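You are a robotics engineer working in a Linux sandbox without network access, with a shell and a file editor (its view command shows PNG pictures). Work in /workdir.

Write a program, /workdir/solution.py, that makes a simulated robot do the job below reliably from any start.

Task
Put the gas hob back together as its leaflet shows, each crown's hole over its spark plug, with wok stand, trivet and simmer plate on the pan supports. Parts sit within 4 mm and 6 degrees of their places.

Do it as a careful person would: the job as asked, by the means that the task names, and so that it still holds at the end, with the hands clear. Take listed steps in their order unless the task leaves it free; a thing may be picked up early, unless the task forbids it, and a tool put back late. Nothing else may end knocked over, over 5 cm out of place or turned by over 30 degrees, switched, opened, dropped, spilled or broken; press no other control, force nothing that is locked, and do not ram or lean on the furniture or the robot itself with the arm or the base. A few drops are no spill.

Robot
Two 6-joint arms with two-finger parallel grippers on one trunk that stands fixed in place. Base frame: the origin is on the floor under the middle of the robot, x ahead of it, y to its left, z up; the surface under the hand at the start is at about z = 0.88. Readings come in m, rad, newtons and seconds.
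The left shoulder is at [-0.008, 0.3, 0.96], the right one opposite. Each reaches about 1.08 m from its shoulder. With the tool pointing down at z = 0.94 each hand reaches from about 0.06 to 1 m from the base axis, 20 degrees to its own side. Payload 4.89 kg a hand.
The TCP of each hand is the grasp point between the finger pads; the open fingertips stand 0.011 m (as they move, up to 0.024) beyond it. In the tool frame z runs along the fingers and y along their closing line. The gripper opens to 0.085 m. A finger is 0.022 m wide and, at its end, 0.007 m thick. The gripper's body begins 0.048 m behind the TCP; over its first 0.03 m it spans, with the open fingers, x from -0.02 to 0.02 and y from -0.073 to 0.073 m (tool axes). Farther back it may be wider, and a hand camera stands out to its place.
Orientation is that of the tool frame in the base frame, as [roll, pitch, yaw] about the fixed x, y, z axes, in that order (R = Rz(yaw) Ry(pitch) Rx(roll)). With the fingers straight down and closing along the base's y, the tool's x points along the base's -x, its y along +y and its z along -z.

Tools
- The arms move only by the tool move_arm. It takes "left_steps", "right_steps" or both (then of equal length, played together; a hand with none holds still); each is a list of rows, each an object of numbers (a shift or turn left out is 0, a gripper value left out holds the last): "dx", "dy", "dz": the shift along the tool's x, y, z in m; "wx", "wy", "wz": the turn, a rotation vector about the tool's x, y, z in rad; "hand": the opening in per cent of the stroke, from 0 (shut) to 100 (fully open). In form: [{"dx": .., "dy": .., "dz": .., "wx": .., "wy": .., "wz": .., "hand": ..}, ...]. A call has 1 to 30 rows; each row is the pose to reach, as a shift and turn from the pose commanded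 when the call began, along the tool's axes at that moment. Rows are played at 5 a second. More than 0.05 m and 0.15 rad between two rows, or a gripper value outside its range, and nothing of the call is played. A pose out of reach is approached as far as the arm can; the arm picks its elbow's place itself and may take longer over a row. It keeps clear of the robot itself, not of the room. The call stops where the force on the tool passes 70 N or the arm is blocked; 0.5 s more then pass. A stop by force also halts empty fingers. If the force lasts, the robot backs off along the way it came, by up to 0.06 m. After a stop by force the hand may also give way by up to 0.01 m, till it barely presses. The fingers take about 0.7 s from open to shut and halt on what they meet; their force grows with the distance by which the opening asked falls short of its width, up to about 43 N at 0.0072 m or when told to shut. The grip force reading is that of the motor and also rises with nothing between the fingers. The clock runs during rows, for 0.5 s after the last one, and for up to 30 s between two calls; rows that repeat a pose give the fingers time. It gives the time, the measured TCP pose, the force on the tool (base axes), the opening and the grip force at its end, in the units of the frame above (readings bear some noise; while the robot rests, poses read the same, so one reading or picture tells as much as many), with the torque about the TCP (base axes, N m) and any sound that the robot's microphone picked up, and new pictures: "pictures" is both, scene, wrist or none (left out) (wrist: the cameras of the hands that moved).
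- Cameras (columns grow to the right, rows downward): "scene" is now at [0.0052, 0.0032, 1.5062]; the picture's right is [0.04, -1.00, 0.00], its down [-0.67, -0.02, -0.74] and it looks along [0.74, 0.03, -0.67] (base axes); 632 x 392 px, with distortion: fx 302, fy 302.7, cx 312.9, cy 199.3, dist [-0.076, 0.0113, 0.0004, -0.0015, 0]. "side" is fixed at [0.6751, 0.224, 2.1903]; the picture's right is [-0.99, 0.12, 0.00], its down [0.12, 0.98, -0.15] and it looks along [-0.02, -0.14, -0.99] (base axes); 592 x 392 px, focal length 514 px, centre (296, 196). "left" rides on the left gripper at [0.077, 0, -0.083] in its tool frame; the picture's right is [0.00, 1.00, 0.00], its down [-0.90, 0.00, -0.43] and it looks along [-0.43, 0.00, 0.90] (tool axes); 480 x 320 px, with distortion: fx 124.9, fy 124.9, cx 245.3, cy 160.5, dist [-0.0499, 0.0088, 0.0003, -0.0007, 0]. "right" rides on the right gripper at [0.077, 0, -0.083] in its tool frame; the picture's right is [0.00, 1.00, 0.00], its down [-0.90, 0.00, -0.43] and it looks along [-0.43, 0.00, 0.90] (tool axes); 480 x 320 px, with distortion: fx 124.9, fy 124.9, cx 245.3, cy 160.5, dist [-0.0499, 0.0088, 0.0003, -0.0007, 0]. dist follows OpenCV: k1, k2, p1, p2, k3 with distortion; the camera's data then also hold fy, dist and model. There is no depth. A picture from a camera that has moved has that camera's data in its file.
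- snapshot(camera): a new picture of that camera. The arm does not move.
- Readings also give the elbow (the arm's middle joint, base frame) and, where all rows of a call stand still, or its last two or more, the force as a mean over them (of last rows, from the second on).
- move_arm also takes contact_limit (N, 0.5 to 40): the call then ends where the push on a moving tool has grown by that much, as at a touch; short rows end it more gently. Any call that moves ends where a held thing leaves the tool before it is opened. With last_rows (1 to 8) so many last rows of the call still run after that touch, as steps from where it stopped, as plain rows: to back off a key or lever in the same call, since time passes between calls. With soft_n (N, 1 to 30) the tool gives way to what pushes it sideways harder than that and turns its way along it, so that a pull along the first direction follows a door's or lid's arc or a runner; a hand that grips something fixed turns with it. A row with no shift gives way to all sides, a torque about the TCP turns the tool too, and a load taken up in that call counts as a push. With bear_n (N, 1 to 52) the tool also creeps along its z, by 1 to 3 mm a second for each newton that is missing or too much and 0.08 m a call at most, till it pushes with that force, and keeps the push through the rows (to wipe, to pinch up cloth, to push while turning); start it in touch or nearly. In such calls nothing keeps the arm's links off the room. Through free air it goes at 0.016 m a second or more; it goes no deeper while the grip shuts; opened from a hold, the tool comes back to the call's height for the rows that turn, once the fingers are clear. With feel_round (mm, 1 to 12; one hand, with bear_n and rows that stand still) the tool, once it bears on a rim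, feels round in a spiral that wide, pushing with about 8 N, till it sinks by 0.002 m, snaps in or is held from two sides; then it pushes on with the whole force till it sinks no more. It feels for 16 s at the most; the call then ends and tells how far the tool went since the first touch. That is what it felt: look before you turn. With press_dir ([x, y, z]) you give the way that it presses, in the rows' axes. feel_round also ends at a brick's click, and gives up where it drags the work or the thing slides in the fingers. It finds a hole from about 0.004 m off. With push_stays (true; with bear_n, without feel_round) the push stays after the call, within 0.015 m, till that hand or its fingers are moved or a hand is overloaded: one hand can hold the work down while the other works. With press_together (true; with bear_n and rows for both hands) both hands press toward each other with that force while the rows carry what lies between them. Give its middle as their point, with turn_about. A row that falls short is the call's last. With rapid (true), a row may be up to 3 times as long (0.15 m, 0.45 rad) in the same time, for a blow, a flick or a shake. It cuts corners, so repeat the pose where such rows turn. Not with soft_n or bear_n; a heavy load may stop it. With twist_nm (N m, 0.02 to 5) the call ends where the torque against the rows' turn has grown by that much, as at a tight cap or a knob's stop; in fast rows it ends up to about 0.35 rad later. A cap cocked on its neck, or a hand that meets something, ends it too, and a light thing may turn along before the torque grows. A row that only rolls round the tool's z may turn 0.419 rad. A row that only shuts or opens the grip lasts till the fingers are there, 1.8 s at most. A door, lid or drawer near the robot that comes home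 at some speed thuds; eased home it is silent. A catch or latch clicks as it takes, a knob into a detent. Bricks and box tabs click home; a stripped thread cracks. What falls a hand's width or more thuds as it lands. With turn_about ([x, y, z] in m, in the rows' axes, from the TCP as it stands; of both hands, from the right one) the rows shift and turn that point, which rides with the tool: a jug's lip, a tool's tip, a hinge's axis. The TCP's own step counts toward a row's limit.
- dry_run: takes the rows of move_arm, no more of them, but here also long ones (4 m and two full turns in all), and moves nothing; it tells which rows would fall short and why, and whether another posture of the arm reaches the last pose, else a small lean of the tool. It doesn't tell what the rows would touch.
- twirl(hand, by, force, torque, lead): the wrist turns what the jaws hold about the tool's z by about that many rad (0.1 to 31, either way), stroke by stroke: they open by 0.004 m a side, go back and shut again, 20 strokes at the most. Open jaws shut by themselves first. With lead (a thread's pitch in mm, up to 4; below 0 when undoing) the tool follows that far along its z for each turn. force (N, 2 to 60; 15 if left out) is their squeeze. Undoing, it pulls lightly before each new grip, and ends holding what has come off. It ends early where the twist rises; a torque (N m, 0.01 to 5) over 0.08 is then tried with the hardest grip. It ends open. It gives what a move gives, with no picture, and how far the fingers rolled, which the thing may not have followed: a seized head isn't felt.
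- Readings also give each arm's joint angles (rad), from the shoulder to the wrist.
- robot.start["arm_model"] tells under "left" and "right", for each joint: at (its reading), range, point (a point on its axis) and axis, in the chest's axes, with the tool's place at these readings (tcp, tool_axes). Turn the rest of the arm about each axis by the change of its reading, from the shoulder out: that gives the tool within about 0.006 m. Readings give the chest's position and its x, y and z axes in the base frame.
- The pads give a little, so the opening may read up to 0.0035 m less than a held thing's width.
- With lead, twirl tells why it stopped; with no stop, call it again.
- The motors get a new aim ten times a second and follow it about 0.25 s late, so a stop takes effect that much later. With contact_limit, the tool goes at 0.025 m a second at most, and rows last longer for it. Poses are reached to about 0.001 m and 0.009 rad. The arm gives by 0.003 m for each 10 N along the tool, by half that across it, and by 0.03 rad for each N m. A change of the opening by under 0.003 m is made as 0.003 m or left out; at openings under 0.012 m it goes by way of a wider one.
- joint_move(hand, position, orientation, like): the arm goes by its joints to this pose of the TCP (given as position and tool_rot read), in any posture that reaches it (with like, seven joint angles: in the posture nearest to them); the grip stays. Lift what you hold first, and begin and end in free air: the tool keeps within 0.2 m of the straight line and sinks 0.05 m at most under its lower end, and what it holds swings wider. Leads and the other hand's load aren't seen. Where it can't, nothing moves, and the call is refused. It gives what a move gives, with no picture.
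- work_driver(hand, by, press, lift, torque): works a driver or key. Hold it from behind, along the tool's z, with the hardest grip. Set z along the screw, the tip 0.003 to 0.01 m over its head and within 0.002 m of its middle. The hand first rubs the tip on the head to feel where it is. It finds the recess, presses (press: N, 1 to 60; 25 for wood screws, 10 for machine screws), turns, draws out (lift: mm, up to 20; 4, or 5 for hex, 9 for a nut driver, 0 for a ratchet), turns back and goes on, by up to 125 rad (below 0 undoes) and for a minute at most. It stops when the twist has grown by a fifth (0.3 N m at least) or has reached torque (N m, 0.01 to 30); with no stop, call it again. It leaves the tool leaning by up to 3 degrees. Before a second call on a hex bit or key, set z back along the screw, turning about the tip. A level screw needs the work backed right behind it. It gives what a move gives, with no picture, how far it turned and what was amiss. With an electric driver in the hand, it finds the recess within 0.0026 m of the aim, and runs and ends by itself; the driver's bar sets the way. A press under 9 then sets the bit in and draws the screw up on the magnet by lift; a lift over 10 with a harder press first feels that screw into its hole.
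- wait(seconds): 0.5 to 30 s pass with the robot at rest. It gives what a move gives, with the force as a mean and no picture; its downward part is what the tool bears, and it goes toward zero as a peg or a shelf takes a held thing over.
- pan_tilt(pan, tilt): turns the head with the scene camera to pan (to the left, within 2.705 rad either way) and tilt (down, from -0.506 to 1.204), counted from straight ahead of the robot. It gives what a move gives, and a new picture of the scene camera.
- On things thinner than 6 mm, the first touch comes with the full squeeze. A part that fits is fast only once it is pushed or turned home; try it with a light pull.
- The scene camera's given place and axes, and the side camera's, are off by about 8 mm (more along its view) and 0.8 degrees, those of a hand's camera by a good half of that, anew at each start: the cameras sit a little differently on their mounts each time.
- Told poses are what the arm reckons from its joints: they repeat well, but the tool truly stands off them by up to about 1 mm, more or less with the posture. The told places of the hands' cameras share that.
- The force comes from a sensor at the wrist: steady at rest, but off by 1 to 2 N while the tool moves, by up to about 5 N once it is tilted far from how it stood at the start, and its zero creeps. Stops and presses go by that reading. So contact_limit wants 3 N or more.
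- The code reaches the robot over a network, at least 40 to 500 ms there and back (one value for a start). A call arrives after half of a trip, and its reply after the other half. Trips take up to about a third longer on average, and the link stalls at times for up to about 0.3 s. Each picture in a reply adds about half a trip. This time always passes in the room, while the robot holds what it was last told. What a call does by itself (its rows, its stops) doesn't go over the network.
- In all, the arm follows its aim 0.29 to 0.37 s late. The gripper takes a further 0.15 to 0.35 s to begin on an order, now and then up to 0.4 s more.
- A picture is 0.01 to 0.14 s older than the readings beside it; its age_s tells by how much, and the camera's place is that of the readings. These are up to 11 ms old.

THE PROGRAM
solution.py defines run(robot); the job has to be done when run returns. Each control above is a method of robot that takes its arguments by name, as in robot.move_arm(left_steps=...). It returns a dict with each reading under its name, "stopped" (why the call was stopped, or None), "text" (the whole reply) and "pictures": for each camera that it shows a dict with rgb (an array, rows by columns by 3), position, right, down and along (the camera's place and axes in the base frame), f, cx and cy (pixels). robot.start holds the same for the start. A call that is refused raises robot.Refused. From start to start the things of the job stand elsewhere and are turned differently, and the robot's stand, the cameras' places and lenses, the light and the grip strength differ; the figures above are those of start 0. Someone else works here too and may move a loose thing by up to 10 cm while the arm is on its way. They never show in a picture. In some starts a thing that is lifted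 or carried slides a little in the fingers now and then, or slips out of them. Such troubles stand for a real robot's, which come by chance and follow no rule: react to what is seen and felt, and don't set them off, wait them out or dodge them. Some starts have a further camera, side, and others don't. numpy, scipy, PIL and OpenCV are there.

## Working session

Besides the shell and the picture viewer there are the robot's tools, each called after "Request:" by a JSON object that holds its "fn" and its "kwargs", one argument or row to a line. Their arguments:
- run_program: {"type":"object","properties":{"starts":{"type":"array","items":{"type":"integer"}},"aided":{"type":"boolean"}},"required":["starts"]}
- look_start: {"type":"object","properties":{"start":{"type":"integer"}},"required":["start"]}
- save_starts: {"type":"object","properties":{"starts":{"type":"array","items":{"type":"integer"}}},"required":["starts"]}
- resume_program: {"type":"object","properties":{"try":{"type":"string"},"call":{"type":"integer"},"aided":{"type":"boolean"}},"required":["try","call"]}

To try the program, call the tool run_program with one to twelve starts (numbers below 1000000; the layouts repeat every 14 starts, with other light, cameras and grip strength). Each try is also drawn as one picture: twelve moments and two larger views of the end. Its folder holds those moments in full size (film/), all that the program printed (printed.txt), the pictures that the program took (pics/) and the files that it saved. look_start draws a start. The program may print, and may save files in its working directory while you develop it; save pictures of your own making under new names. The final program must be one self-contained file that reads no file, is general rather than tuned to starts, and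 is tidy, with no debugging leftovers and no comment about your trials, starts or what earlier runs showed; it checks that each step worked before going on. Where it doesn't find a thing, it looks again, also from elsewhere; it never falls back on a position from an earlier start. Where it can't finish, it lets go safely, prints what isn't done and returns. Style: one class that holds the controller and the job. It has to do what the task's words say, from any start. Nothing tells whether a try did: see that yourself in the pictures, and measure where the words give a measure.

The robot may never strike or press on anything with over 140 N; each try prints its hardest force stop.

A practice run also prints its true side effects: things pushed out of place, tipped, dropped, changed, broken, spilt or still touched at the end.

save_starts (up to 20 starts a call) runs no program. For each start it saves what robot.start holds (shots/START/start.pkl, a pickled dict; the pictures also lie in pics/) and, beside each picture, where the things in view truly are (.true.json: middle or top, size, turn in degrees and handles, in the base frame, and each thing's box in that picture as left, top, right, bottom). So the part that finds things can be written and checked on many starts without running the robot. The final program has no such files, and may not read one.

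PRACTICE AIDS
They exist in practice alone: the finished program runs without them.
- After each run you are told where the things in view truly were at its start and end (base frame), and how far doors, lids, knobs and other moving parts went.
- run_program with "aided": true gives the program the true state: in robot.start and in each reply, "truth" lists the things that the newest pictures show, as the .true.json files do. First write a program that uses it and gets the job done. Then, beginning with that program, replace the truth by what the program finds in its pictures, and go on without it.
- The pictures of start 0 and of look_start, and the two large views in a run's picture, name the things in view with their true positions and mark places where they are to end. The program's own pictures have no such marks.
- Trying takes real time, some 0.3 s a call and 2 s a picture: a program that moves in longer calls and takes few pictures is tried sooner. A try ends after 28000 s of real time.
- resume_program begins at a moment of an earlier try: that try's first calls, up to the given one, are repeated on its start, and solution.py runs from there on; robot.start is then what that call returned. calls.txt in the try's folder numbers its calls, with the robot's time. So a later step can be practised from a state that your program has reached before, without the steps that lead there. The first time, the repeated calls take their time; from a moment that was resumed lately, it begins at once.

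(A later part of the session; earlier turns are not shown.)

```bash
cd /workdir && cat src/e_find.py src/f_carry.py
```

```text
    # ------------------------------------------------------------------ finding the parts

    @staticmethod
    def grain(layers):
        """The run of the edges in some layers, as complex numbers of twice their angle."""
        field = []
        for layer in layers:
            gx, gy = np.gradient(cv2.GaussianBlur(layer, (5, 5), .7))
            steepest = np.maximum(cv2.dilate(np.nan_to_num(np.hypot(gx, gy)), np.ones((5, 5))), .02)
            slope = (gx + 1j * gy) / steepest
            field.append((slope * abs(slope)) ** 2)
        return np.nansum(field, 0) / np.maximum(np.isfinite(field).sum(0), 1)

    def spot(self, part, views, low, high):
        """The best few places for the part in a region, going by its outline and tones."""
        pitch, (z, *radii) = .002, part.outline
        table = self.grid(np.subtract(low, part.radius), np.add(high, part.radius), pitch, z)
        layers = np.array([self.sample(view, table, view.tone) for view in views])
        stamp = self.grid((-.08, -.08), (.08, .08), pitch, 0) @ [1, 1j, 0]
        ring = sum(np.exp(-.5 * ((abs(stamp) - r) / .001) ** 2) for r in radii)
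        score = fftconvolve(self.grain(layers), ring / ring.sum() * np.exp(-2j * np.angle(stamp)), 'same').real
        tone = self.blend(layers)
        for inner, outer, darkest, lightest in part.tones:
            band = 1. * (abs(abs(stamp) * 1e3 - (inner + outer) / 2) <= (outer - inner) / 2)
            mean = (fftconvolve(np.nan_to_num(tone), band, 'same')
                    / np.maximum(fftconvolve(np.isfinite(tone), band, 'same'), .5))
            score -= 2 * abs(mean - np.clip(mean, darkest, lightest))
        for other in self.parts.values():
            if other is not part and other.place is not None and other.place[2] < GLASS[2]:
                score[apart(table, other.place) < other.radius + part.radius - .012] = -1
        places = []
        for _ in range(5):
            place = table.reshape(-1, 3)[score.argmax()]
            places.append((score.max(), grounded(place)))
            score[apart(table, place) < .012] = -1
        return places

    def contrast(self, views, points, signs, image='tone'):
        """How well edges show in the views. A row of points holds their insides, then their outsides."""
        inside, outside = np.split(np.array([self.sample(v, points, vars(v)[image]) for v in views]), 2, axis=2)
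        rise = (outside - inside) / np.sqrt(abs(outside - inside) + .03)
        seen = np.maximum(np.isfinite(rise).sum((0, 2)), .6 * rise[:, 0].size)
        return np.nansum(np.where(signs == 0, abs(rise), rise * signs), (0, 2)) / seen

    def match(self, part, views, places, angles, chosen=slice(None)):
        """How well the part's edges show in the views, for each of its trial poses."""
        pairs = part.pairs[:, chosen].reshape(-1, 3)
        turned = np.exp(1j * angles)[:, None] * (pairs @ [1, 1j, 0])
        points = np.dstack([turned.real, turned.imag, np.broadcast_to(pairs[:, 2], turned.shape)])
        return self.contrast(views, points + places[:, None], part.signs[chosen])

    def fit(self, part, views, place):
        """The match, place and turn of the part, from a guess within some 6 mm."""
        for span, pitch in ((.0075, .0015), (.0015, .0005)):
            places = self.grid(place[:2] - span, place[:2] + span, pitch, place[2]).reshape(-1, 3)
            place = places[self.match(part, views, places, np.zeros(len(places)), ~part.marks).argmax()]
        angle = 0.
        if part.fold:
            angles = np.arange(0, 360 / part.fold, 1.5) * DEG
            angle = angles[self.match(part, views, np.tile(place, (len(angles), 1)), angles, part.marks).argmax()]
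        steps = np.stack(np.meshgrid(*[[0, -1, 1]] * 3), -1).reshape(-1, 3)
        for size in np.repeat([.0006, .0003], 4):
            places, angles = place + steps * [size, size, 0], angle + steps[:, 2] * size / .03
            scores = self.match(part, views, places, angles)
            place, angle = places[scores.argmax()], angles[scores.argmax()]
        return scores.max(), place, angle

    def search(self, part, views, low, high):
        """The best fit of the part in a region of the counter."""
        fits = [(rough, self.fit(part, views, place)) for rough, place in self.spot(part, views, low, high)]
        return max(fits, key=lambda pair: pair[0] / 2 + pair[1][0])[1]

    def spot_astray(self, model, views, middle):
        """The best place near a point for each of many tilts, as (match, pose), going by the outline.

        A pose is the place, the turn about x and y as the rise that it gives the rim, and the turn about z.
        """
        pitch, (z, *radii) = .002, model.outline
        margin = int(model.radius / pitch) + 6
        reach = .07 + margin * pitch
        tables = np.array([self.grid(middle[:2] - reach, middle[:2] + reach, pitch, level)
                           for level in np.arange(-.03, .115, pitch)])
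        volume = np.array([self.grain([self.sample(v, table, v.dim) for v in views]) for table in tables])
        inner = np.array([(16, 44), (margin, tables.shape[1] - margin), (margin, tables.shape[2] - margin)])
        places = tables[tuple(slice(*span) for span in inner)].reshape(-1, 3)
        angles, found = np.linspace(0, 2 * np.pi, 40, endpoint=False), []
        for rise in product(np.arange(-3, 4) * .006, repeat=2):
            if np.hypot(*rise) < .0195:
                tilt, score = rot(np.r_[rise, 0] / model.radius), 0
                for r, angle in product(radii, angles):
                    shift = np.roll(np.round(tilt @ at(r * toward(angle), z) / pitch).astype(int), 1)
                    block = volume[tuple(slice(*span) for span in inner + shift[:, None])]
                    score = score + (block * np.exp(-2j * angle)).real / (len(radii) * len(angles))
                found.append((score.max(), np.r_[places[score.argmax()], rise, 0]))
        return sorted(found, key=lambda pair: -pair[0])

    def fit_astray(self, model, views, pose):
        """The match and the pose of a part that may lie at any height and tilt, from a close guess."""
        def scores(poses, chosen):
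            turns = Rotation.from_rotvec(poses[:, 3:] * [1, 1, 0] / model.radius) * Rotation.from_euler('z', poses[:, 5:])
            points = poses[:, None, :3] + model.pairs[:, chosen].reshape(-1, 3) @ turns.as_matrix().transpose(0, 2, 1)
            return self.contrast(views, points, model.signs[chosen], 'dim')

        steps = np.array([(*step, 0) for step in product((0, -1, 1), repeat=5)]) * [.5, .5, 1, 1, 1, 0]
        for size in (.002, .002, .001, .001, .0005):
            poses = pose + size * steps
            pose = poses[scores(poses, ~model.marks).argmax()]
        if model.fold:
            poses = pose + np.outer(np.arange(0, 360 / model.fold, 1.5) * DEG, np.eye(6)[5])
            pose = poses[scores(poses, model.marks).argmax()]
        return scores(pose[None], slice(None))[0], pose

    def search_astray(self, part, views, middle):
        """The best match, place, tilt and turn of a part that has fallen near a point."""
        model = Record(**DIM_SHAPES.get(part.name, SHAPES[part.name]))
        fits = [(rough, *self.fit_astray(model, views, pose)) for rough, pose in self.spot_astray(model, views, middle)[:5]]
        rough, score, pose = max(fits, key=lambda fit: fit[0] + fit[1])
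        return rough + score, pose[:3], rot(pose[3:] * [1, 1, 0] / part.radius), pose[5]

    def survey(self, hand, parts):
        """Looks over the counter from several stations and notes where the parts lie."""
        views = [self.look_down(hand, at(station, .4), (-15, 0, 15), (-90, -150, 90, 0)) for station in SURVEY]
        views = [view for view in views if view is not None]
        for part in parts:
            score, place, angle = self.search(part, views, (-.45, .3), (.28, .8))
            if score > part.sure / 2:
                part.place, part.angle = place, angle
        return views

    def look_at(self, hand, part, place):
        """A close view of the part, taken from straight above if the arm can."""
        eye = place + UP * max(.135, part.height + .03 + 1.7 * part.radius)
        for shift in ((0, 0, 0), (-.03, 0, .02), (-.07, -.02, .04), (-.1, -.04, .08)):
            view = self.look_down(hand, eye + shift)
            if view is not None:
                return view
        raise RuntimeError(f'the {hand} camera cannot get near the {part.name}')

    def measure(self, hand, part):
        """Measures a part on the counter from close by; gives the view, or None if it is not about there."""
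        for _ in range(3):
            guess, view = part.place, self.look_at(hand, part, part.place)
            fits = self.fit(part, [view], guess), self.search(part, [view], guess[:2] - .12, guess[:2] + .12)
            score, place, angle = max(fits, key=lambda fit: fit[0])
            if score < part.sure:
                break
            part.place, part.angle, part.tilt, part.astray = place, angle, np.eye(3), False
            if apart(place, guess) < .02:
                return view
        return None

    def hunt(self, hand, part, middle):
        """Looks from several sides for a part that may lie anyhow near a point; gives a view if it is there."""
        views = [self.look_at(hand, part, at(middle, max(part.goal[2], .025)))]
        eye, R = self.camera(views[0])[0], self.pose(hand)[1]
        for shift in ((0, .08, 0), (.06, 0, 0), (0, -.08, 0)):
            views.append(self.look_down(hand, eye + R @ shift, headings=[np.arctan2(-R[1, 0], -R[0, 0]) / DEG]))
        score, place, tilt, angle = self.search_astray(part, [view for view in views if view], middle)
        self.note('hunt', score, place * 1e3, rotvec(tilt) / DEG, angle / DEG, 'from', middle * 1e3)
        if score < .3:
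            return None
        part.place, part.angle, part.tilt, part.astray = place, angle, tilt, True
        if place[2] < .004 and place[1] - part.radius > GLASS[1] - .002:
            part.place = at(place, 0)
            return self.measure(hand, part)
        return views[0]

    def locate(self, hand, part):
        """Finds the part: where it was, else near there, else anywhere on the counter, else farther round."""
        last = part.place
        view = None if part.astray else self.measure(hand, part)
        view = view or self.hunt(hand, part, last)
        if not view:
            self.survey(hand, [part])
            view = self.measure(hand, part)
        for shift in .09 * toward(np.arange(4) * np.pi / 2):
            with suppress(RuntimeError):
                view = view or self.hunt(hand, part, last + shift)
        if not view:
            part.place = last
            raise RuntimeError(f'the {part.name} is not to be found')
        return view

    # ------------------------------------------------------------------ carrying a part

    def stopovers(self, part):
        """Free spots of the counter within reach of an arm that also reaches the part's burner."""
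        hands = [hand for hand in HANDS if self.reach(hand, part.goal, down(0)) is not None]
        room = distance_transform_edt(self.worktop & (self.relief(part.name) < 0)) * MAP_PITCH - part.radius
        room, table = room[::5, ::5].ravel(), self.table[::5, ::5].reshape(-1, 3)
        spots = []
        for k in np.argsort(.1 * apart(table, part.goal) - np.minimum(room, .03)):
            if room[k] > .008 and all(apart(table[k], spot) > .04 for spot in [part.place, *spots]):
                if any(self.solve(hand, table[k] + .12 * UP, down(0), .2) is not None for hand in hands):
                    spots.append(table[k])
            if len(spots) == 3:
                break
        return spots

    def plan(self, part):
        """The cheapest way to carry the part to its place, or else to a stopover; one astray needs a stopover."""
        heights, cloud = self.relief(part.name), self.cloud(part.hold.opening, 300)
        seats = self.relief(part.name, part.covers, part.after)
        turns = np.arange(-180, 180, 30) * DEG
        if part.fold:
            turns = wrap(part.goal_angle - part.angle + np.arange(part.fold) * 2 * np.pi / part.fold)
        legs = [(1e-4 * abs(turn), part.goal, turn) for turn in turns if not part.astray]
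        detour = .002 * (1 + 4 * part.stops) * (not part.astray)
        legs += [(detour + 1e-4 * (k + abs(turn)), spot, turn)
                 for k, spot in enumerate(self.stopovers(part)) for turn in np.arange(-180, 180, 60) * DEG]
        picks = []
        for cost, p, R in part.hold.poses:
            p, R = spin(part.angle) @ p, spin(part.angle) @ R
            pick = part.place + part.tilt @ p, part.tilt @ R
            cost += self.crowding(heights, pick[0] + cloud @ pick[1].T) + .02 * abs(pick[1][2, 1])
            cost += .002 * sum(np.trace(pick[1].T @ tried) > 2.5 for tried in part.tried)
            picks.append((cost, p, R, pick))
        best = Record(cost=.1 if part.astray else .03, hand=None)
        for cost, p, R, pick in sorted(picks, key=lambda pick: pick[0]):
            for hand in HANDS:
                start = cost + 3e-4 * (hand != self.hand)
                if start >= best.cost or self.reach(hand, *pick) is None:
                    continue
                for extra, goal, turn in legs:
                    put = goal + spin(turn) @ p, spin(turn) @ R
                    if start + extra < best.cost:
                        total = start + extra + self.crowding(seats, put[0] + cloud @ put[1].T)
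                        if total < best.cost and self.reach(hand, *put) is not None:
                            best = Record(cost=total, hand=hand, offset=p, axes=R, goal=goal, turn=turn)
        return best

    def approach(self, part, view=None):
        """Brings the open fingers over the part, checks that it is still there, and gives the plan."""
        way = self.plan(part)
        while way.hand and (view is None or view.hand != way.hand):
            self.use(way.hand)
            view = self.locate(way.hand, part)
            way = self.plan(part)
        if not way.hand:
            raise RuntimeError(f'no arm can get at the {part.name}')
        hover = part.place + part.tilt @ way.offset + UP * (part.height - part.hold.tip + .018)
        self.travel(way.hand, hover, part.tilt @ way.axes, part.hold.opening, pictures='wrist')
        last = self.view(way.hand)
        if not part.astray:
            score, place, _ = self.fit(part, [last], part.place)
            if score < .6 * part.sure or apart(place, part.place) > .004:
                raise RuntimeError(f'the {part.name} has been moved')
            part.place = self.fit(part, [view, last], part.place)[1]
        return way

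    def take(self, part, way):
        """Grips the part and lifts it a little."""
        hand, hold, p, R = way.hand, part.hold, part.place + part.tilt @ way.offset, part.tilt @ way.axes
        closing, doubt = tip_length(hold.width) - tip_length(hold.opening), .003 * part.astray
        part.tried.append(R)
        self.move(hand, p + UP * (part.height - hold.tip + .003 + doubt), R)
        if hold.wedge:
            deep = p - hold.wedge * UP
            self.move(hand, deep, R, step=.004, pressing=True)
            self.play(hand, [(deep, spin(a * DEG) @ R) for a in (4, 8, 8, 0, -8, -8, 0) * 2 + (0,)], pressing=True)
        elif hold.tip < .002 or part.astray:
            self.touch(hand, p - UP * (closing + .005 - doubt / 2), 3)
            floor = self.pose(hand)[0][2] + closing + .0005
            if floor > p[2] + .003 + doubt:
                self.note_obstacle(hand)
            self.move(hand, at(p, floor), R)
        else:
            self.descend(hand, p)
        if not hold.wedge:
            self.grip(hand, hold.squeeze)
        sunk = p[2] - self.pose(hand)[0][2]
        self.held, way.offset = part, way.offset - sunk * UP
        self.move(hand, p + (.012 - sunk) * UP, R, step=.004, pressing=True, pictures='wrist' if hold.wedge else 'none')
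        if hold.wedge and not part.astray:
            p = self.pose(hand)[0]
            score, place, angle = self.fit(part, [self.view(hand)], p - way.offset)
            self.note('in hand', score, (p - place - way.offset) * 1e3, wrap(angle - part.angle) / DEG)
            if score > part.sure and abs(wrap(angle - part.angle)) < 10 * DEG:
                way.offset, way.turn, part.angle = p - place, way.turn - wrap(angle - part.angle), angle

    def holds(self, hand, part):
        if part.hold.wedge:
            return self.width(hand) > STROKE + .001
        return abs(self.width(hand) - part.hold.width) < .003

    def put(self, part, way, goal, turn):
        """Carries the held part to the goal and sets it down, feeling round if it rests too high."""
        hand, p, R = way.hand, goal + spin(turn) @ way.offset, spin(turn) @ way.axes
        rim = part.radius * toward(np.linspace(0, 2 * np.pi, 24, endpoint=False))
        self.travel(hand, p + .02 * UP, R, load=(np.vstack([rim, rim / 2]) - way.offset) @ way.axes, pictures='wrist')
        self.view(hand)
        self.move(hand, p + .018 * UP, R)
        self.touch(hand, p - .008 * UP)
        if goal is part.goal:
            if self.pose(hand)[0][2] > p[2] + part.slack:
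                self.play(hand, [self.pose(hand)] * 3, bear_n=7, feel_round=4, press_dir=(-R[2]).tolist())
            if self.pose(hand)[0][2] > p[2] + part.slack + .002:
                raise RuntimeError(f'the {part.name} does not go down')
        self.held, part.place, part.angle, part.tilt, part.astray = None, goal, part.angle + turn, np.eye(3), False
        part.tried.clear()
        p, R = self.pose(hand)
        self.grip(hand, part.hold.release)
        self.slip_off(hand, p + .025 * UP, R)

    def slip_off(self, hand, p, R):
        """Moves slowly away from a part; the stop that comes when it leaves the fingers is expected."""
        try:
            self.move(hand, p, R, step=.004)
        except RuntimeError:
            self.move(hand, p, R, step=.004)

    @staticmethod
    def in_place(part, place, angle):
        twist = wrap(angle - part.goal_angle, 2 * np.pi / part.fold) if part.fold else 0
        return apart(place, part.goal) < .0028 and abs(place[2] - part.goal[2]) < .0028 and abs(twist) < 4.5 * DEG

    def inspect(self, part):
        """Looks whether the part sits in its place; if not, it is astray."""
        view = self.look_at(self.hand, part, part.goal)
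        if part.covers and part.covers != 'wok crown':
            crown = self.parts[part.covers]
            rim = (crown.radius - .0025) * toward(np.arange(0, 2 * np.pi, .0005 / crown.radius))
            tones = self.sample(view, (at(crown.goal, crown.goal[2] + crown.height) + rim)[None], view.tone)[0]
            teeth = gaussian_filter1d(abs(tones - gaussian_filter1d(tones, 4, mode='wrap')), 14, mode='wrap')
            self.note('check', part.name, 10 * np.percentile(teeth, 90))
            part.done = np.percentile(teeth, 90) < .022
        else:
            model = Record(**SEATED_SHAPES.get(part.name, SHAPES[part.name]))
            score, place, angle = self.fit(model, [view], part.goal)
            self.note('check', part.name, score, (place - part.goal)[:2] * 1e3, (angle - part.goal_angle) / DEG)
            part.done = score > model.sure and self.in_place(part, place, angle)
        part.place, part.astray, part.shaken = part.goal, not part.done, False
        if not part.done:
            raise RuntimeError(f'the {part.name} does not sit right')

    def carry(self, part, view=None):
        """Takes the part to its place, or to a stopover on the way there."""
        way = self.way = self.approach(part, view)
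        self.take(part, way)
        self.put(part, way, way.goal, way.turn)
        if way.goal is part.goal:
            self.inspect(part)
        else:
            part.stops = 0 if view else part.stops + 1

    def rescue(self, part):
        """Finds a part that is astray. A cap near its place is pushed home; all else goes to the counter."""
        view = self.locate(self.hand, part)
        if self.in_place(part, part.place, part.angle) and part.tilt[2, 2] > np.cos(5 * DEG):
            part.done, part.astray = True, False
        elif part.after and np.linalg.norm(part.place - part.goal) < .014:
            self.drag(self.hand, part)
            self.inspect(part)
        elif part.name in LARGE_CAP and np.linalg.norm(part.place - part.goal) < .025:
            self.nudge(self.hand, part)
            self.inspect(part)
        elif part.astray and part.name not in LARGE_CAP:
            self.carry(part, view)
            for support in self.supports:
                support.done &= any(self.parts[name].done for name in support.bears)
        elif part.astray:
            self.push_to_edge(part)
```

```bash
cd /workdir && cat src/g_cap.py src/h_supports.py src/i_job.py
```

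```text
    # ------------------------------------------------------------------ the large cap

    def push_to_edge(self, part):
        """Slides the cap in the V of half open fingers to the left edge of the glass, in the right arm's reach."""
        heights, cloud, opening = self.relief(part.name), self.cloud(.05, 100), .05
        back, z = np.sqrt(part.radius ** 2 - (opening / 2) ** 2) + .011, .001 + tip_length(opening)
        disc = part.radius * toward(np.linspace(0, 2 * np.pi, 60))
        pushes = []
        for x in np.r_[part.place[0], np.arange(-.17, .1, .015)]:
            end = np.array([x, GLASS[1] + part.radius + .001, 0])
            if self.solve('right', end + [.01, part.radius + .005, .02], rolled(12.5 * DEG), .15) is None:
                continue
            if apart(end, part.place) < .004:
                return
            heading = np.arctan2(*(end - part.place)[1::-1])
            way = np.linspace(part.place - .008 * toward(heading), end, 12)
            tools = way - back * toward(heading) + z * UP
            for hand, R in product(HANDS, (down(heading), down(heading + np.pi))):
                if self.reach(hand, tools[0], R) is not None and self.reach(hand, tools[-1], R) is not None:
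                    cost = self.crowding(heights, tools[:, None] + cloud @ R.T) + self.crowding(heights, way[:, None] + disc)
                    pushes.append((cost + .002 * (hand != self.hand) + .02 * apart(end, part.place), hand, tools, R, end))
        if not pushes:
            raise RuntimeError(f'no arm can get at the {part.name}')
        cost, hand, tools, R, end = min(pushes, key=lambda push: push[0])
        self.note('push', hand, cost * 1e3, end * 1e3)
        self.use(hand)
        self.travel(hand, tools[0] + .02 * UP, R, opening)
        self.descend(hand, tools[0])
        self.touch(hand, tools[-1], 6, .005)
        part.place = end
        self.move(hand, self.pose(hand)[0] + (tools[0] - tools[-1]) * .004 / apart(tools[0], tools[-1]) + .02 * UP)

    def upend(self, hand, part):
        """Tips the cap up against the edge of the glass with one fingertip, and pinches it by its faces."""
        opening, across, R = part.hold.opening, 2 * part.radius, rolled(12.5 * DEG)
        tip = np.array([0, opening / 2, tip_length(opening)])
        start = part.place + [0, part.radius + .004, 0] - R @ tip
        self.travel(hand, start + .02 * UP, R, opening)
        self.move(hand, start + .008 * UP, R)
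        if not self.touch(hand, start - .005 * UP, 3) or self.pose(hand)[0][2] > start[2] + .003:
            raise RuntimeError(f'the counter beside the {part.name} is not free')
        if not self.touch(hand, self.pose(hand)[0] - [0, .014, 0]):
            raise RuntimeError(f'the {part.name} is not at the edge of the glass')
        pivot = self.pose(hand)[0] + R @ tip - [0, across, 0]
        self.move(hand, self.pose(hand)[0] - [0, .0028, 0], R, step=.002)
        slopes = np.linspace(0, 100 * DEG, 51)
        turns = np.array([rolled(a) for a in np.interp(slopes, [15 * DEG, 95 * DEG], [12.5 * DEG, -40 * DEG])])
        rays = np.c_[0 * slopes, np.cos(slopes), np.sin(slopes)]
        points = pivot + (across - .0028 - .001 * rays[:, 2:]) * rays - turns @ tip
        for piece, step in ((slice(4), .002), (slice(3, None), .005)):
            self.follow(hand, points[piece], Rotation.from_matrix(turns[piece]), step=step, turn=.04, pressing=True)
        self.slip_off(hand, points[-1] + .006 * UP, turns[-1])
        R, length = rolled(-13 * DEG), across - .025 + tip_length(.005)
        self.move(hand, pivot + [0, .0025, 0] - length * R[:, 2], R, step=.005, turn=.08)
        self.grip(hand, 0)
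        self.held, self.way = part, Record(offset=np.array([0, 0, -.052]), axes=np.eye(3))
        rolls = np.linspace(-13, 50, 22) * DEG
        turns = Rotation.from_matrix([rolled(a) for a in rolls])
        lift = np.interp(rolls, [-13 * DEG, 15 * DEG, 50 * DEG], [0, .004, .035])
        self.follow(hand, pivot + [0, .0025, 0] + np.outer(lift, UP) - turns.apply([0, 0, length]), turns,
                    step=.02, turn=.1, pressing=True)

    def lay(self, hand, part):
        """Rests the far rim of the pinched cap on its crown, and draws the lower finger out from under it."""
        R, opening = rolled(65 * DEG), .02
        p = part.goal - [0, part.radius - .003, 0] - R @ [0, .0025, .1017]
        disc = part.radius * toward(np.linspace(0, 2 * np.pi, 24))[:, [0, 2, 1]] + [0, 0, .052]
        self.travel(hand, p + .025 * UP, R, load=disc, turn=.1, pictures='wrist')
        self.view(hand)
        self.move(hand, p + .015 * UP, R, step=.01)
        self.touch(hand, p - .012 * UP, 3)
        self.held, part.place = None, part.goal
        self.grip(hand, opening)
        tips = part.goal + np.array([(0, .036, .012), (0, .043, .007), (0, .047, 0), (0, .056, -.002), (0, .07, 0)])
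        for tip in tips:
            self.slip_off(hand, tip - R @ [0, opening / 2, tip_length(opening)], R)
        self.rise(hand, .12)

    def nudge(self, hand, part):
        """Centres a cap that lies on its crown by pushing it from four sides with the shut fingers."""
        for u in toward(np.array([-90, 180, 90, 0]) * DEG):
            end = part.goal + u * (part.radius + abs(u) @ [.007, .011, 0]) + UP * (tip_length(0) - .001)
            room = abs(u) @ [.009, .016, 0] + max(u @ (part.place - part.goal), 0)
            poses = [(end + room * u, down(side * np.pi / 2)) for side in (1, -1)]
            p, R = self.hover(hand, poses, 0, (part.name,), .012)
            if not self.touch(hand, p, 3, .003):
                self.touch(hand, end, 3)
                self.move(hand, p + .012 * UP, R)

    def drag(self, hand, part):
        """Centres the cap inside the wok ring by bearing on it with the shut fingers."""
        top = part.place + UP * (part.height + tip_length(0))
        p, R = self.hover(hand, [(top, down(a * DEG)) for a in range(-180, 180, 30)], 0, above=.01)
        self.touch(hand, p - .008 * UP, 3)
        self.move(hand, self.pose(hand)[0] + at(part.goal - part.place, 0), R, step=.001, bear_n=4)
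        self.rise(hand, .09)

    def carry_large_cap(self, part):
        """The cap is wider than the fingers open, so it has to be stood on its rim to be gripped."""
        if self.held is None:
            self.locate(self.hand, part)
            self.push_to_edge(part)
            self.use('right')
            self.locate('right', part)
            if abs(part.place[1] - GLASS[1] - part.radius) > .006:
                raise RuntimeError(f'the {part.name} is not at the edge of the glass')
            self.upend('right', part)
        self.lay('right', part)
        self.nudge('right', part)
        self.inspect(part)

    # ------------------------------------------------------------------ the pan supports

    @staticmethod
    def frame_pairs():
        """Points on and beside the bars of a support's frame, in its own axes."""
        bars = [((x, y, 0), (side, 0, 0)) for x in (-FRAME[0], CROSSBAR)
                for y in np.linspace(-.12, .12, 13) for side in (1, -1)]
        bars += [((x, y, 0), (0, side, 0)) for y in (-FRAME[1], FRAME[1])
                 for x in np.linspace(-.19, .15, 15) for side in (1, -1)]
        points, outward = np.array(bars).transpose(1, 0, 2)
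        return np.vstack([points + .003 * outward, points + .008 * outward])

    def fit_leaning(self, views, y):
        """The match, the middle of the top bar and the lean of a support that stands near y."""
        pairs = self.frame_pairs() + [FRAME[0], 0, 0]

        def tops(trials):
            return np.c_[trials[:, :2], .008 + 2 * FRAME[0] * np.cos(trials[:, 2])]

        def scores(trials):
            turns = Rotation.from_euler('yz', trials[:, 2:] + [np.pi / 2, 0]).as_matrix()
            return self.contrast(views, tops(trials)[:, None] + pairs @ turns.transpose(0, 2, 1), np.ones(len(pairs) // 2))

        trials = np.array(list(product(np.arange(.28, .4, .007), y + np.arange(-.1, .1, .004), np.array([8, 14, 20]) * DEG, [0])))
        best, steps = trials[scores(trials).argmax()], np.array(list(product((0, -1, 1), repeat=4)))
        for size in np.repeat([.003, .0015, .0007], 5):
            trials = best + size * steps * [1, 1, 4, 6]
            best = trials[scores(trials).argmax()]
        return scores(best[None])[0], tops(best[None])[0], best[2]

    def swing_path(self, hand, support, top, lean):
        """The tool's path that lets a support down like a lid; its top bar rolls between the pads."""
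        slope = np.linspace(np.pi / 2 + lean, 3 * DEG, 41)
        rays = np.c_[-np.cos(slope), 0 * slope, np.sin(slope)]
        low = np.maximum(np.cos(slope), 0)[:, None]
        steer = np.clip(support.goal[1] - top[1], -.012, .012)
        bars = top - .39 * rays[0] + (.39 + .012 * low) * rays + low * [0, steer, .008]
        leans = np.interp(slope, [5 * DEG, 62 * DEG], [0, 83 * DEG])
        x, y, _ = top - self.to_hob(hand, self.arms[hand].points[0], np.eye(3))[0]
        for handle, side in product(support.handles, (-1, 1)):
            headings = np.interp(slope, [75 * DEG, 95 * DEG], [0, .8 * np.arctan2(y + handle, x)])
            turns = np.array([down(*angles) @ spin(side * np.pi / 2) for angles in zip(headings, leans)])
            points = bars + [0, handle, 0] - .008 * turns[:, :, 2]
            if all(self.solve(hand, p, R, .12) is not None for p, R in zip(points[::5], turns[::5])):
                return points, turns
        raise RuntimeError(f'the {hand} arm cannot swing the {support.name}')

    def lower_support(self, hand, support):
        """Takes a leaning support by its top bar and lays it down on the hob."""
        y = support.goal[1]
        points, turns = self.swing_path(hand, support, np.array([.335, y - .01, .39]), 14 * DEG)
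        self.travel(hand, np.array([0, y, .24]), turns[26], .04)
        views = [self.look(hand, np.array([x, points[0, 1], z]), turns[0]) for x, z in ((.14, .35), (.2, .4))]
        score, top, lean = self.fit_leaning(views, y)
        self.note('leaning', score, top * 1e3, lean / DEG)
        if score < .3:
            self.move(hand, np.array([0, y, .24]), turns[26])
            return
        points, turns = self.swing_path(hand, support, top, lean)
        self.move(hand, points[0] - .04 * turns[0][:, 2], turns[0])
        self.touch(hand, points[0], step=.005)
        if not .007 < self.grip(hand, 0) < .015:
            self.grip(hand, .04)
            self.move(hand, points[0] - .1 * turns[0][:, 2], turns[0], step=.02)
            raise RuntimeError(f'the fingers missed the {support.name}')
        hinge = top[0] - 2 * FRAME[0] * np.sin(lean)
        support.place = np.array([hinge - FRAME[0] - .004, (top[1] + support.goal[1]) / 2, 0])
        self.follow(hand, points, Rotation.from_matrix(turns), step=.02, turn=.07)
        self.touch(hand, at(points[-1], .01), 18)
        self.grip(hand, .022)
        self.rise(hand, .1, .02)

    def pinch(self, hand, support, point, heading):
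        """Shuts the fingers on a bar of a lying support; the hand gives way, and so measures where it lies."""
        for shift in (0, .025, -.025):
            R = down(heading * DEG + support.goal_angle)
            across = R[:, 1]
            p = support.place + spin(support.goal_angle) @ point + tip_length(.009) * UP
            poses = [(p + shift * across, R), (p + shift * across, spin(np.pi) @ R)]
            start, R = self.hover(hand, poses, .04, above=.06 - point[2])
            blocked = self.touch(hand, start, 5, .005) and self.pose(hand)[0][2] > start[2] + .004
            if not blocked:
                self.play(hand, [self.pose(hand)] * 8, 0, soft_n=2)
                if .005 < self.width(hand) < .012:
                    support.place = support.place + across * (across @ (self.pose(hand)[0] - p))
                    self.note('pinch', support.place * 1e3, rotvec(R.T @ self.pose(hand)[1]) / DEG)
                    return R
                self.grip(hand, .03)
        raise RuntimeError(f'the fingers do not find the {support.name}')

    def align_support(self, hand, support, goal):
        """Feels where a lying support is and tells whether that is the goal; if not, lifts it there."""
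        self.pinch(hand, support, *support.pinches[0])
        self.grip(hand, .03)
        R = self.pinch(hand, support, *support.pinches[1])
        there = apart(support.place, goal) < .0018
        if not there:
            p = self.pose(hand)[0]
            q = at(goal + spin(support.goal_angle) @ support.pinches[1][0], p[2])
            self.move(hand, p + .012 * UP, R, step=.003)
            self.move(hand, q + .012 * UP, R, step=.003, pressing=True)
            self.touch(hand, q - .01 * UP, 12)
            support.place = goal
        self.grip(hand, .03)
        self.rise(hand, .1, .02)
        return there

    def fit_support(self, support):
        """Lays the support down if it still leans, and brings it to its place.

        While its neighbour has yet to come down, it is kept a little farther out.
        """
        self.use('right')
        if support.place is None:
            self.lower_support('right', support)
        if support.place is None:
            support.place = support.goal + [.012, 0, 0]
        if any(other.place is None for other in self.supports):
            self.align_support('right', support, support.goal + [0, .006 * np.sign(support.goal[1]), 0])
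            return
        for _ in range(3):
            support.done = support.done or self.align_support('right', support, support.goal)
        if not support.done:
            raise RuntimeError(f'the {support.name} does not stay in its place')

    # ------------------------------------------------------------------ the job

    def prepare(self):
        """Finds the hob, the parts and what else stands on the counter."""
        self.find_hob()
        self.use('left' if self.solve('left', np.array([0, .45, .1]), down(0), .1) is not None else 'right')
        self.rise(self.hand, .29)
        views = self.survey(self.hand, self.parts.values())
        self.map_obstacles(self.surveyed + views)

    def recover(self):
        """After a step has failed: sets down what is still held, notes what fell, and gets the hand clear."""
        hand, part = self.hand, self.held
        if part is not None and self.holds(hand, part):
            self.rise(hand, min(self.pose(hand)[0][2] + .02, .13), .006)
            if part.name in LARGE_CAP:
                return
            self.put(part, self.way, self.stopovers(part)[0] if part.astray else part.place.copy(), 0.)
        elif part is not None:
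            p, R = self.arms[hand].behind
            self.held, part.place, part.astray = None, grounded(p - R @ self.way.axes.T @ self.way.offset), True
            for other in self.parts.values():
                if other.done and (other.name in ACCESSORIES) == (part.name in ACCESSORIES):
                    other.shaken |= apart(other.place, part.place) < other.radius + part.radius + .05
        p, R = self.pose(hand)
        self.move(hand, p, R, min(self.width(hand) + .007, STROKE))
        self.slip_off(hand, at(p, max(p[2], min(p[2] + .03, .13))), R)

    def attempt(self, step, thing):
        """Runs a step on a part or a support, and makes ready for another go if it fails."""
        try:
            return step(thing)
        except self.troubles as trouble:
            self.note('TROUBLE', trouble)
            thing.failures += 1
            if thing.failures > 11:
                raise
        try:
            self.recover()
        except self.troubles as trouble:
            self.note('TROUBLE2', trouble)
            self.recover()

    def next_step(self):
        """What is to be done next and with which thing; None when all is in place."""
        parts = self.parts.values()
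        covered = [part.covers for part in parts if part.done]
        for part in parts:
            if part.astray:
                return self.rescue, part
        for part in parts:
            if part.shaken and part.name not in covered:
                return self.inspect, part
        for step, names in ((self.carry, CROWNS), (self.carry, CAPS), (self.carry_large_cap, LARGE_CAP),
                            (self.fit_support, SUPPORTS), (self.carry, ACCESSORIES)):
            waiting = [thing for thing in (*parts, *self.supports) if thing.name in names and not thing.done]
            if waiting and step == self.carry:
                ready = [part for part in waiting if not part.after or self.parts[part.after].done]
                return step, min(ready, key=lambda part: self.plan(part).cost + .002 * part.failures + .05 * part.height)
            if waiting:
                return step, min(waiting, key=lambda thing: thing.place is not None)
        return None

    def work(self):
        """Takes one step after another, and at the end looks once more at what lies on the supports."""
        self.prepare()
        for review in ((), ACCESSORIES):
            for name in review:
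                self.parts[name].shaken = True
            for step, thing in iter(self.next_step, None):
                self.attempt(step, thing)

    def run(self):
        """Does the job; whatever happens, it ends with empty hands clear of the hob."""
        try:
            self.work()
        except self.troubles as trouble:
            print('Giving up:', trouble)
            with suppress(*self.troubles):
                self.recover()
        with suppress(*self.troubles):
            if self.held is not None:
                self.touch(self.hand, at(self.pose(self.hand)[0], 0))
                self.grip(self.hand, self.held.hold.opening)
            self.rise(self.hand, .2)
            self.park(self.hand)
        undone = [thing.name for thing in (*self.parts.values(), *self.supports) if not thing.done]
        print('Not in place: ' + ', '.join(undone) if undone else 'The hob is back together.')


def run(robot):
    HobJob(robot).run()
```

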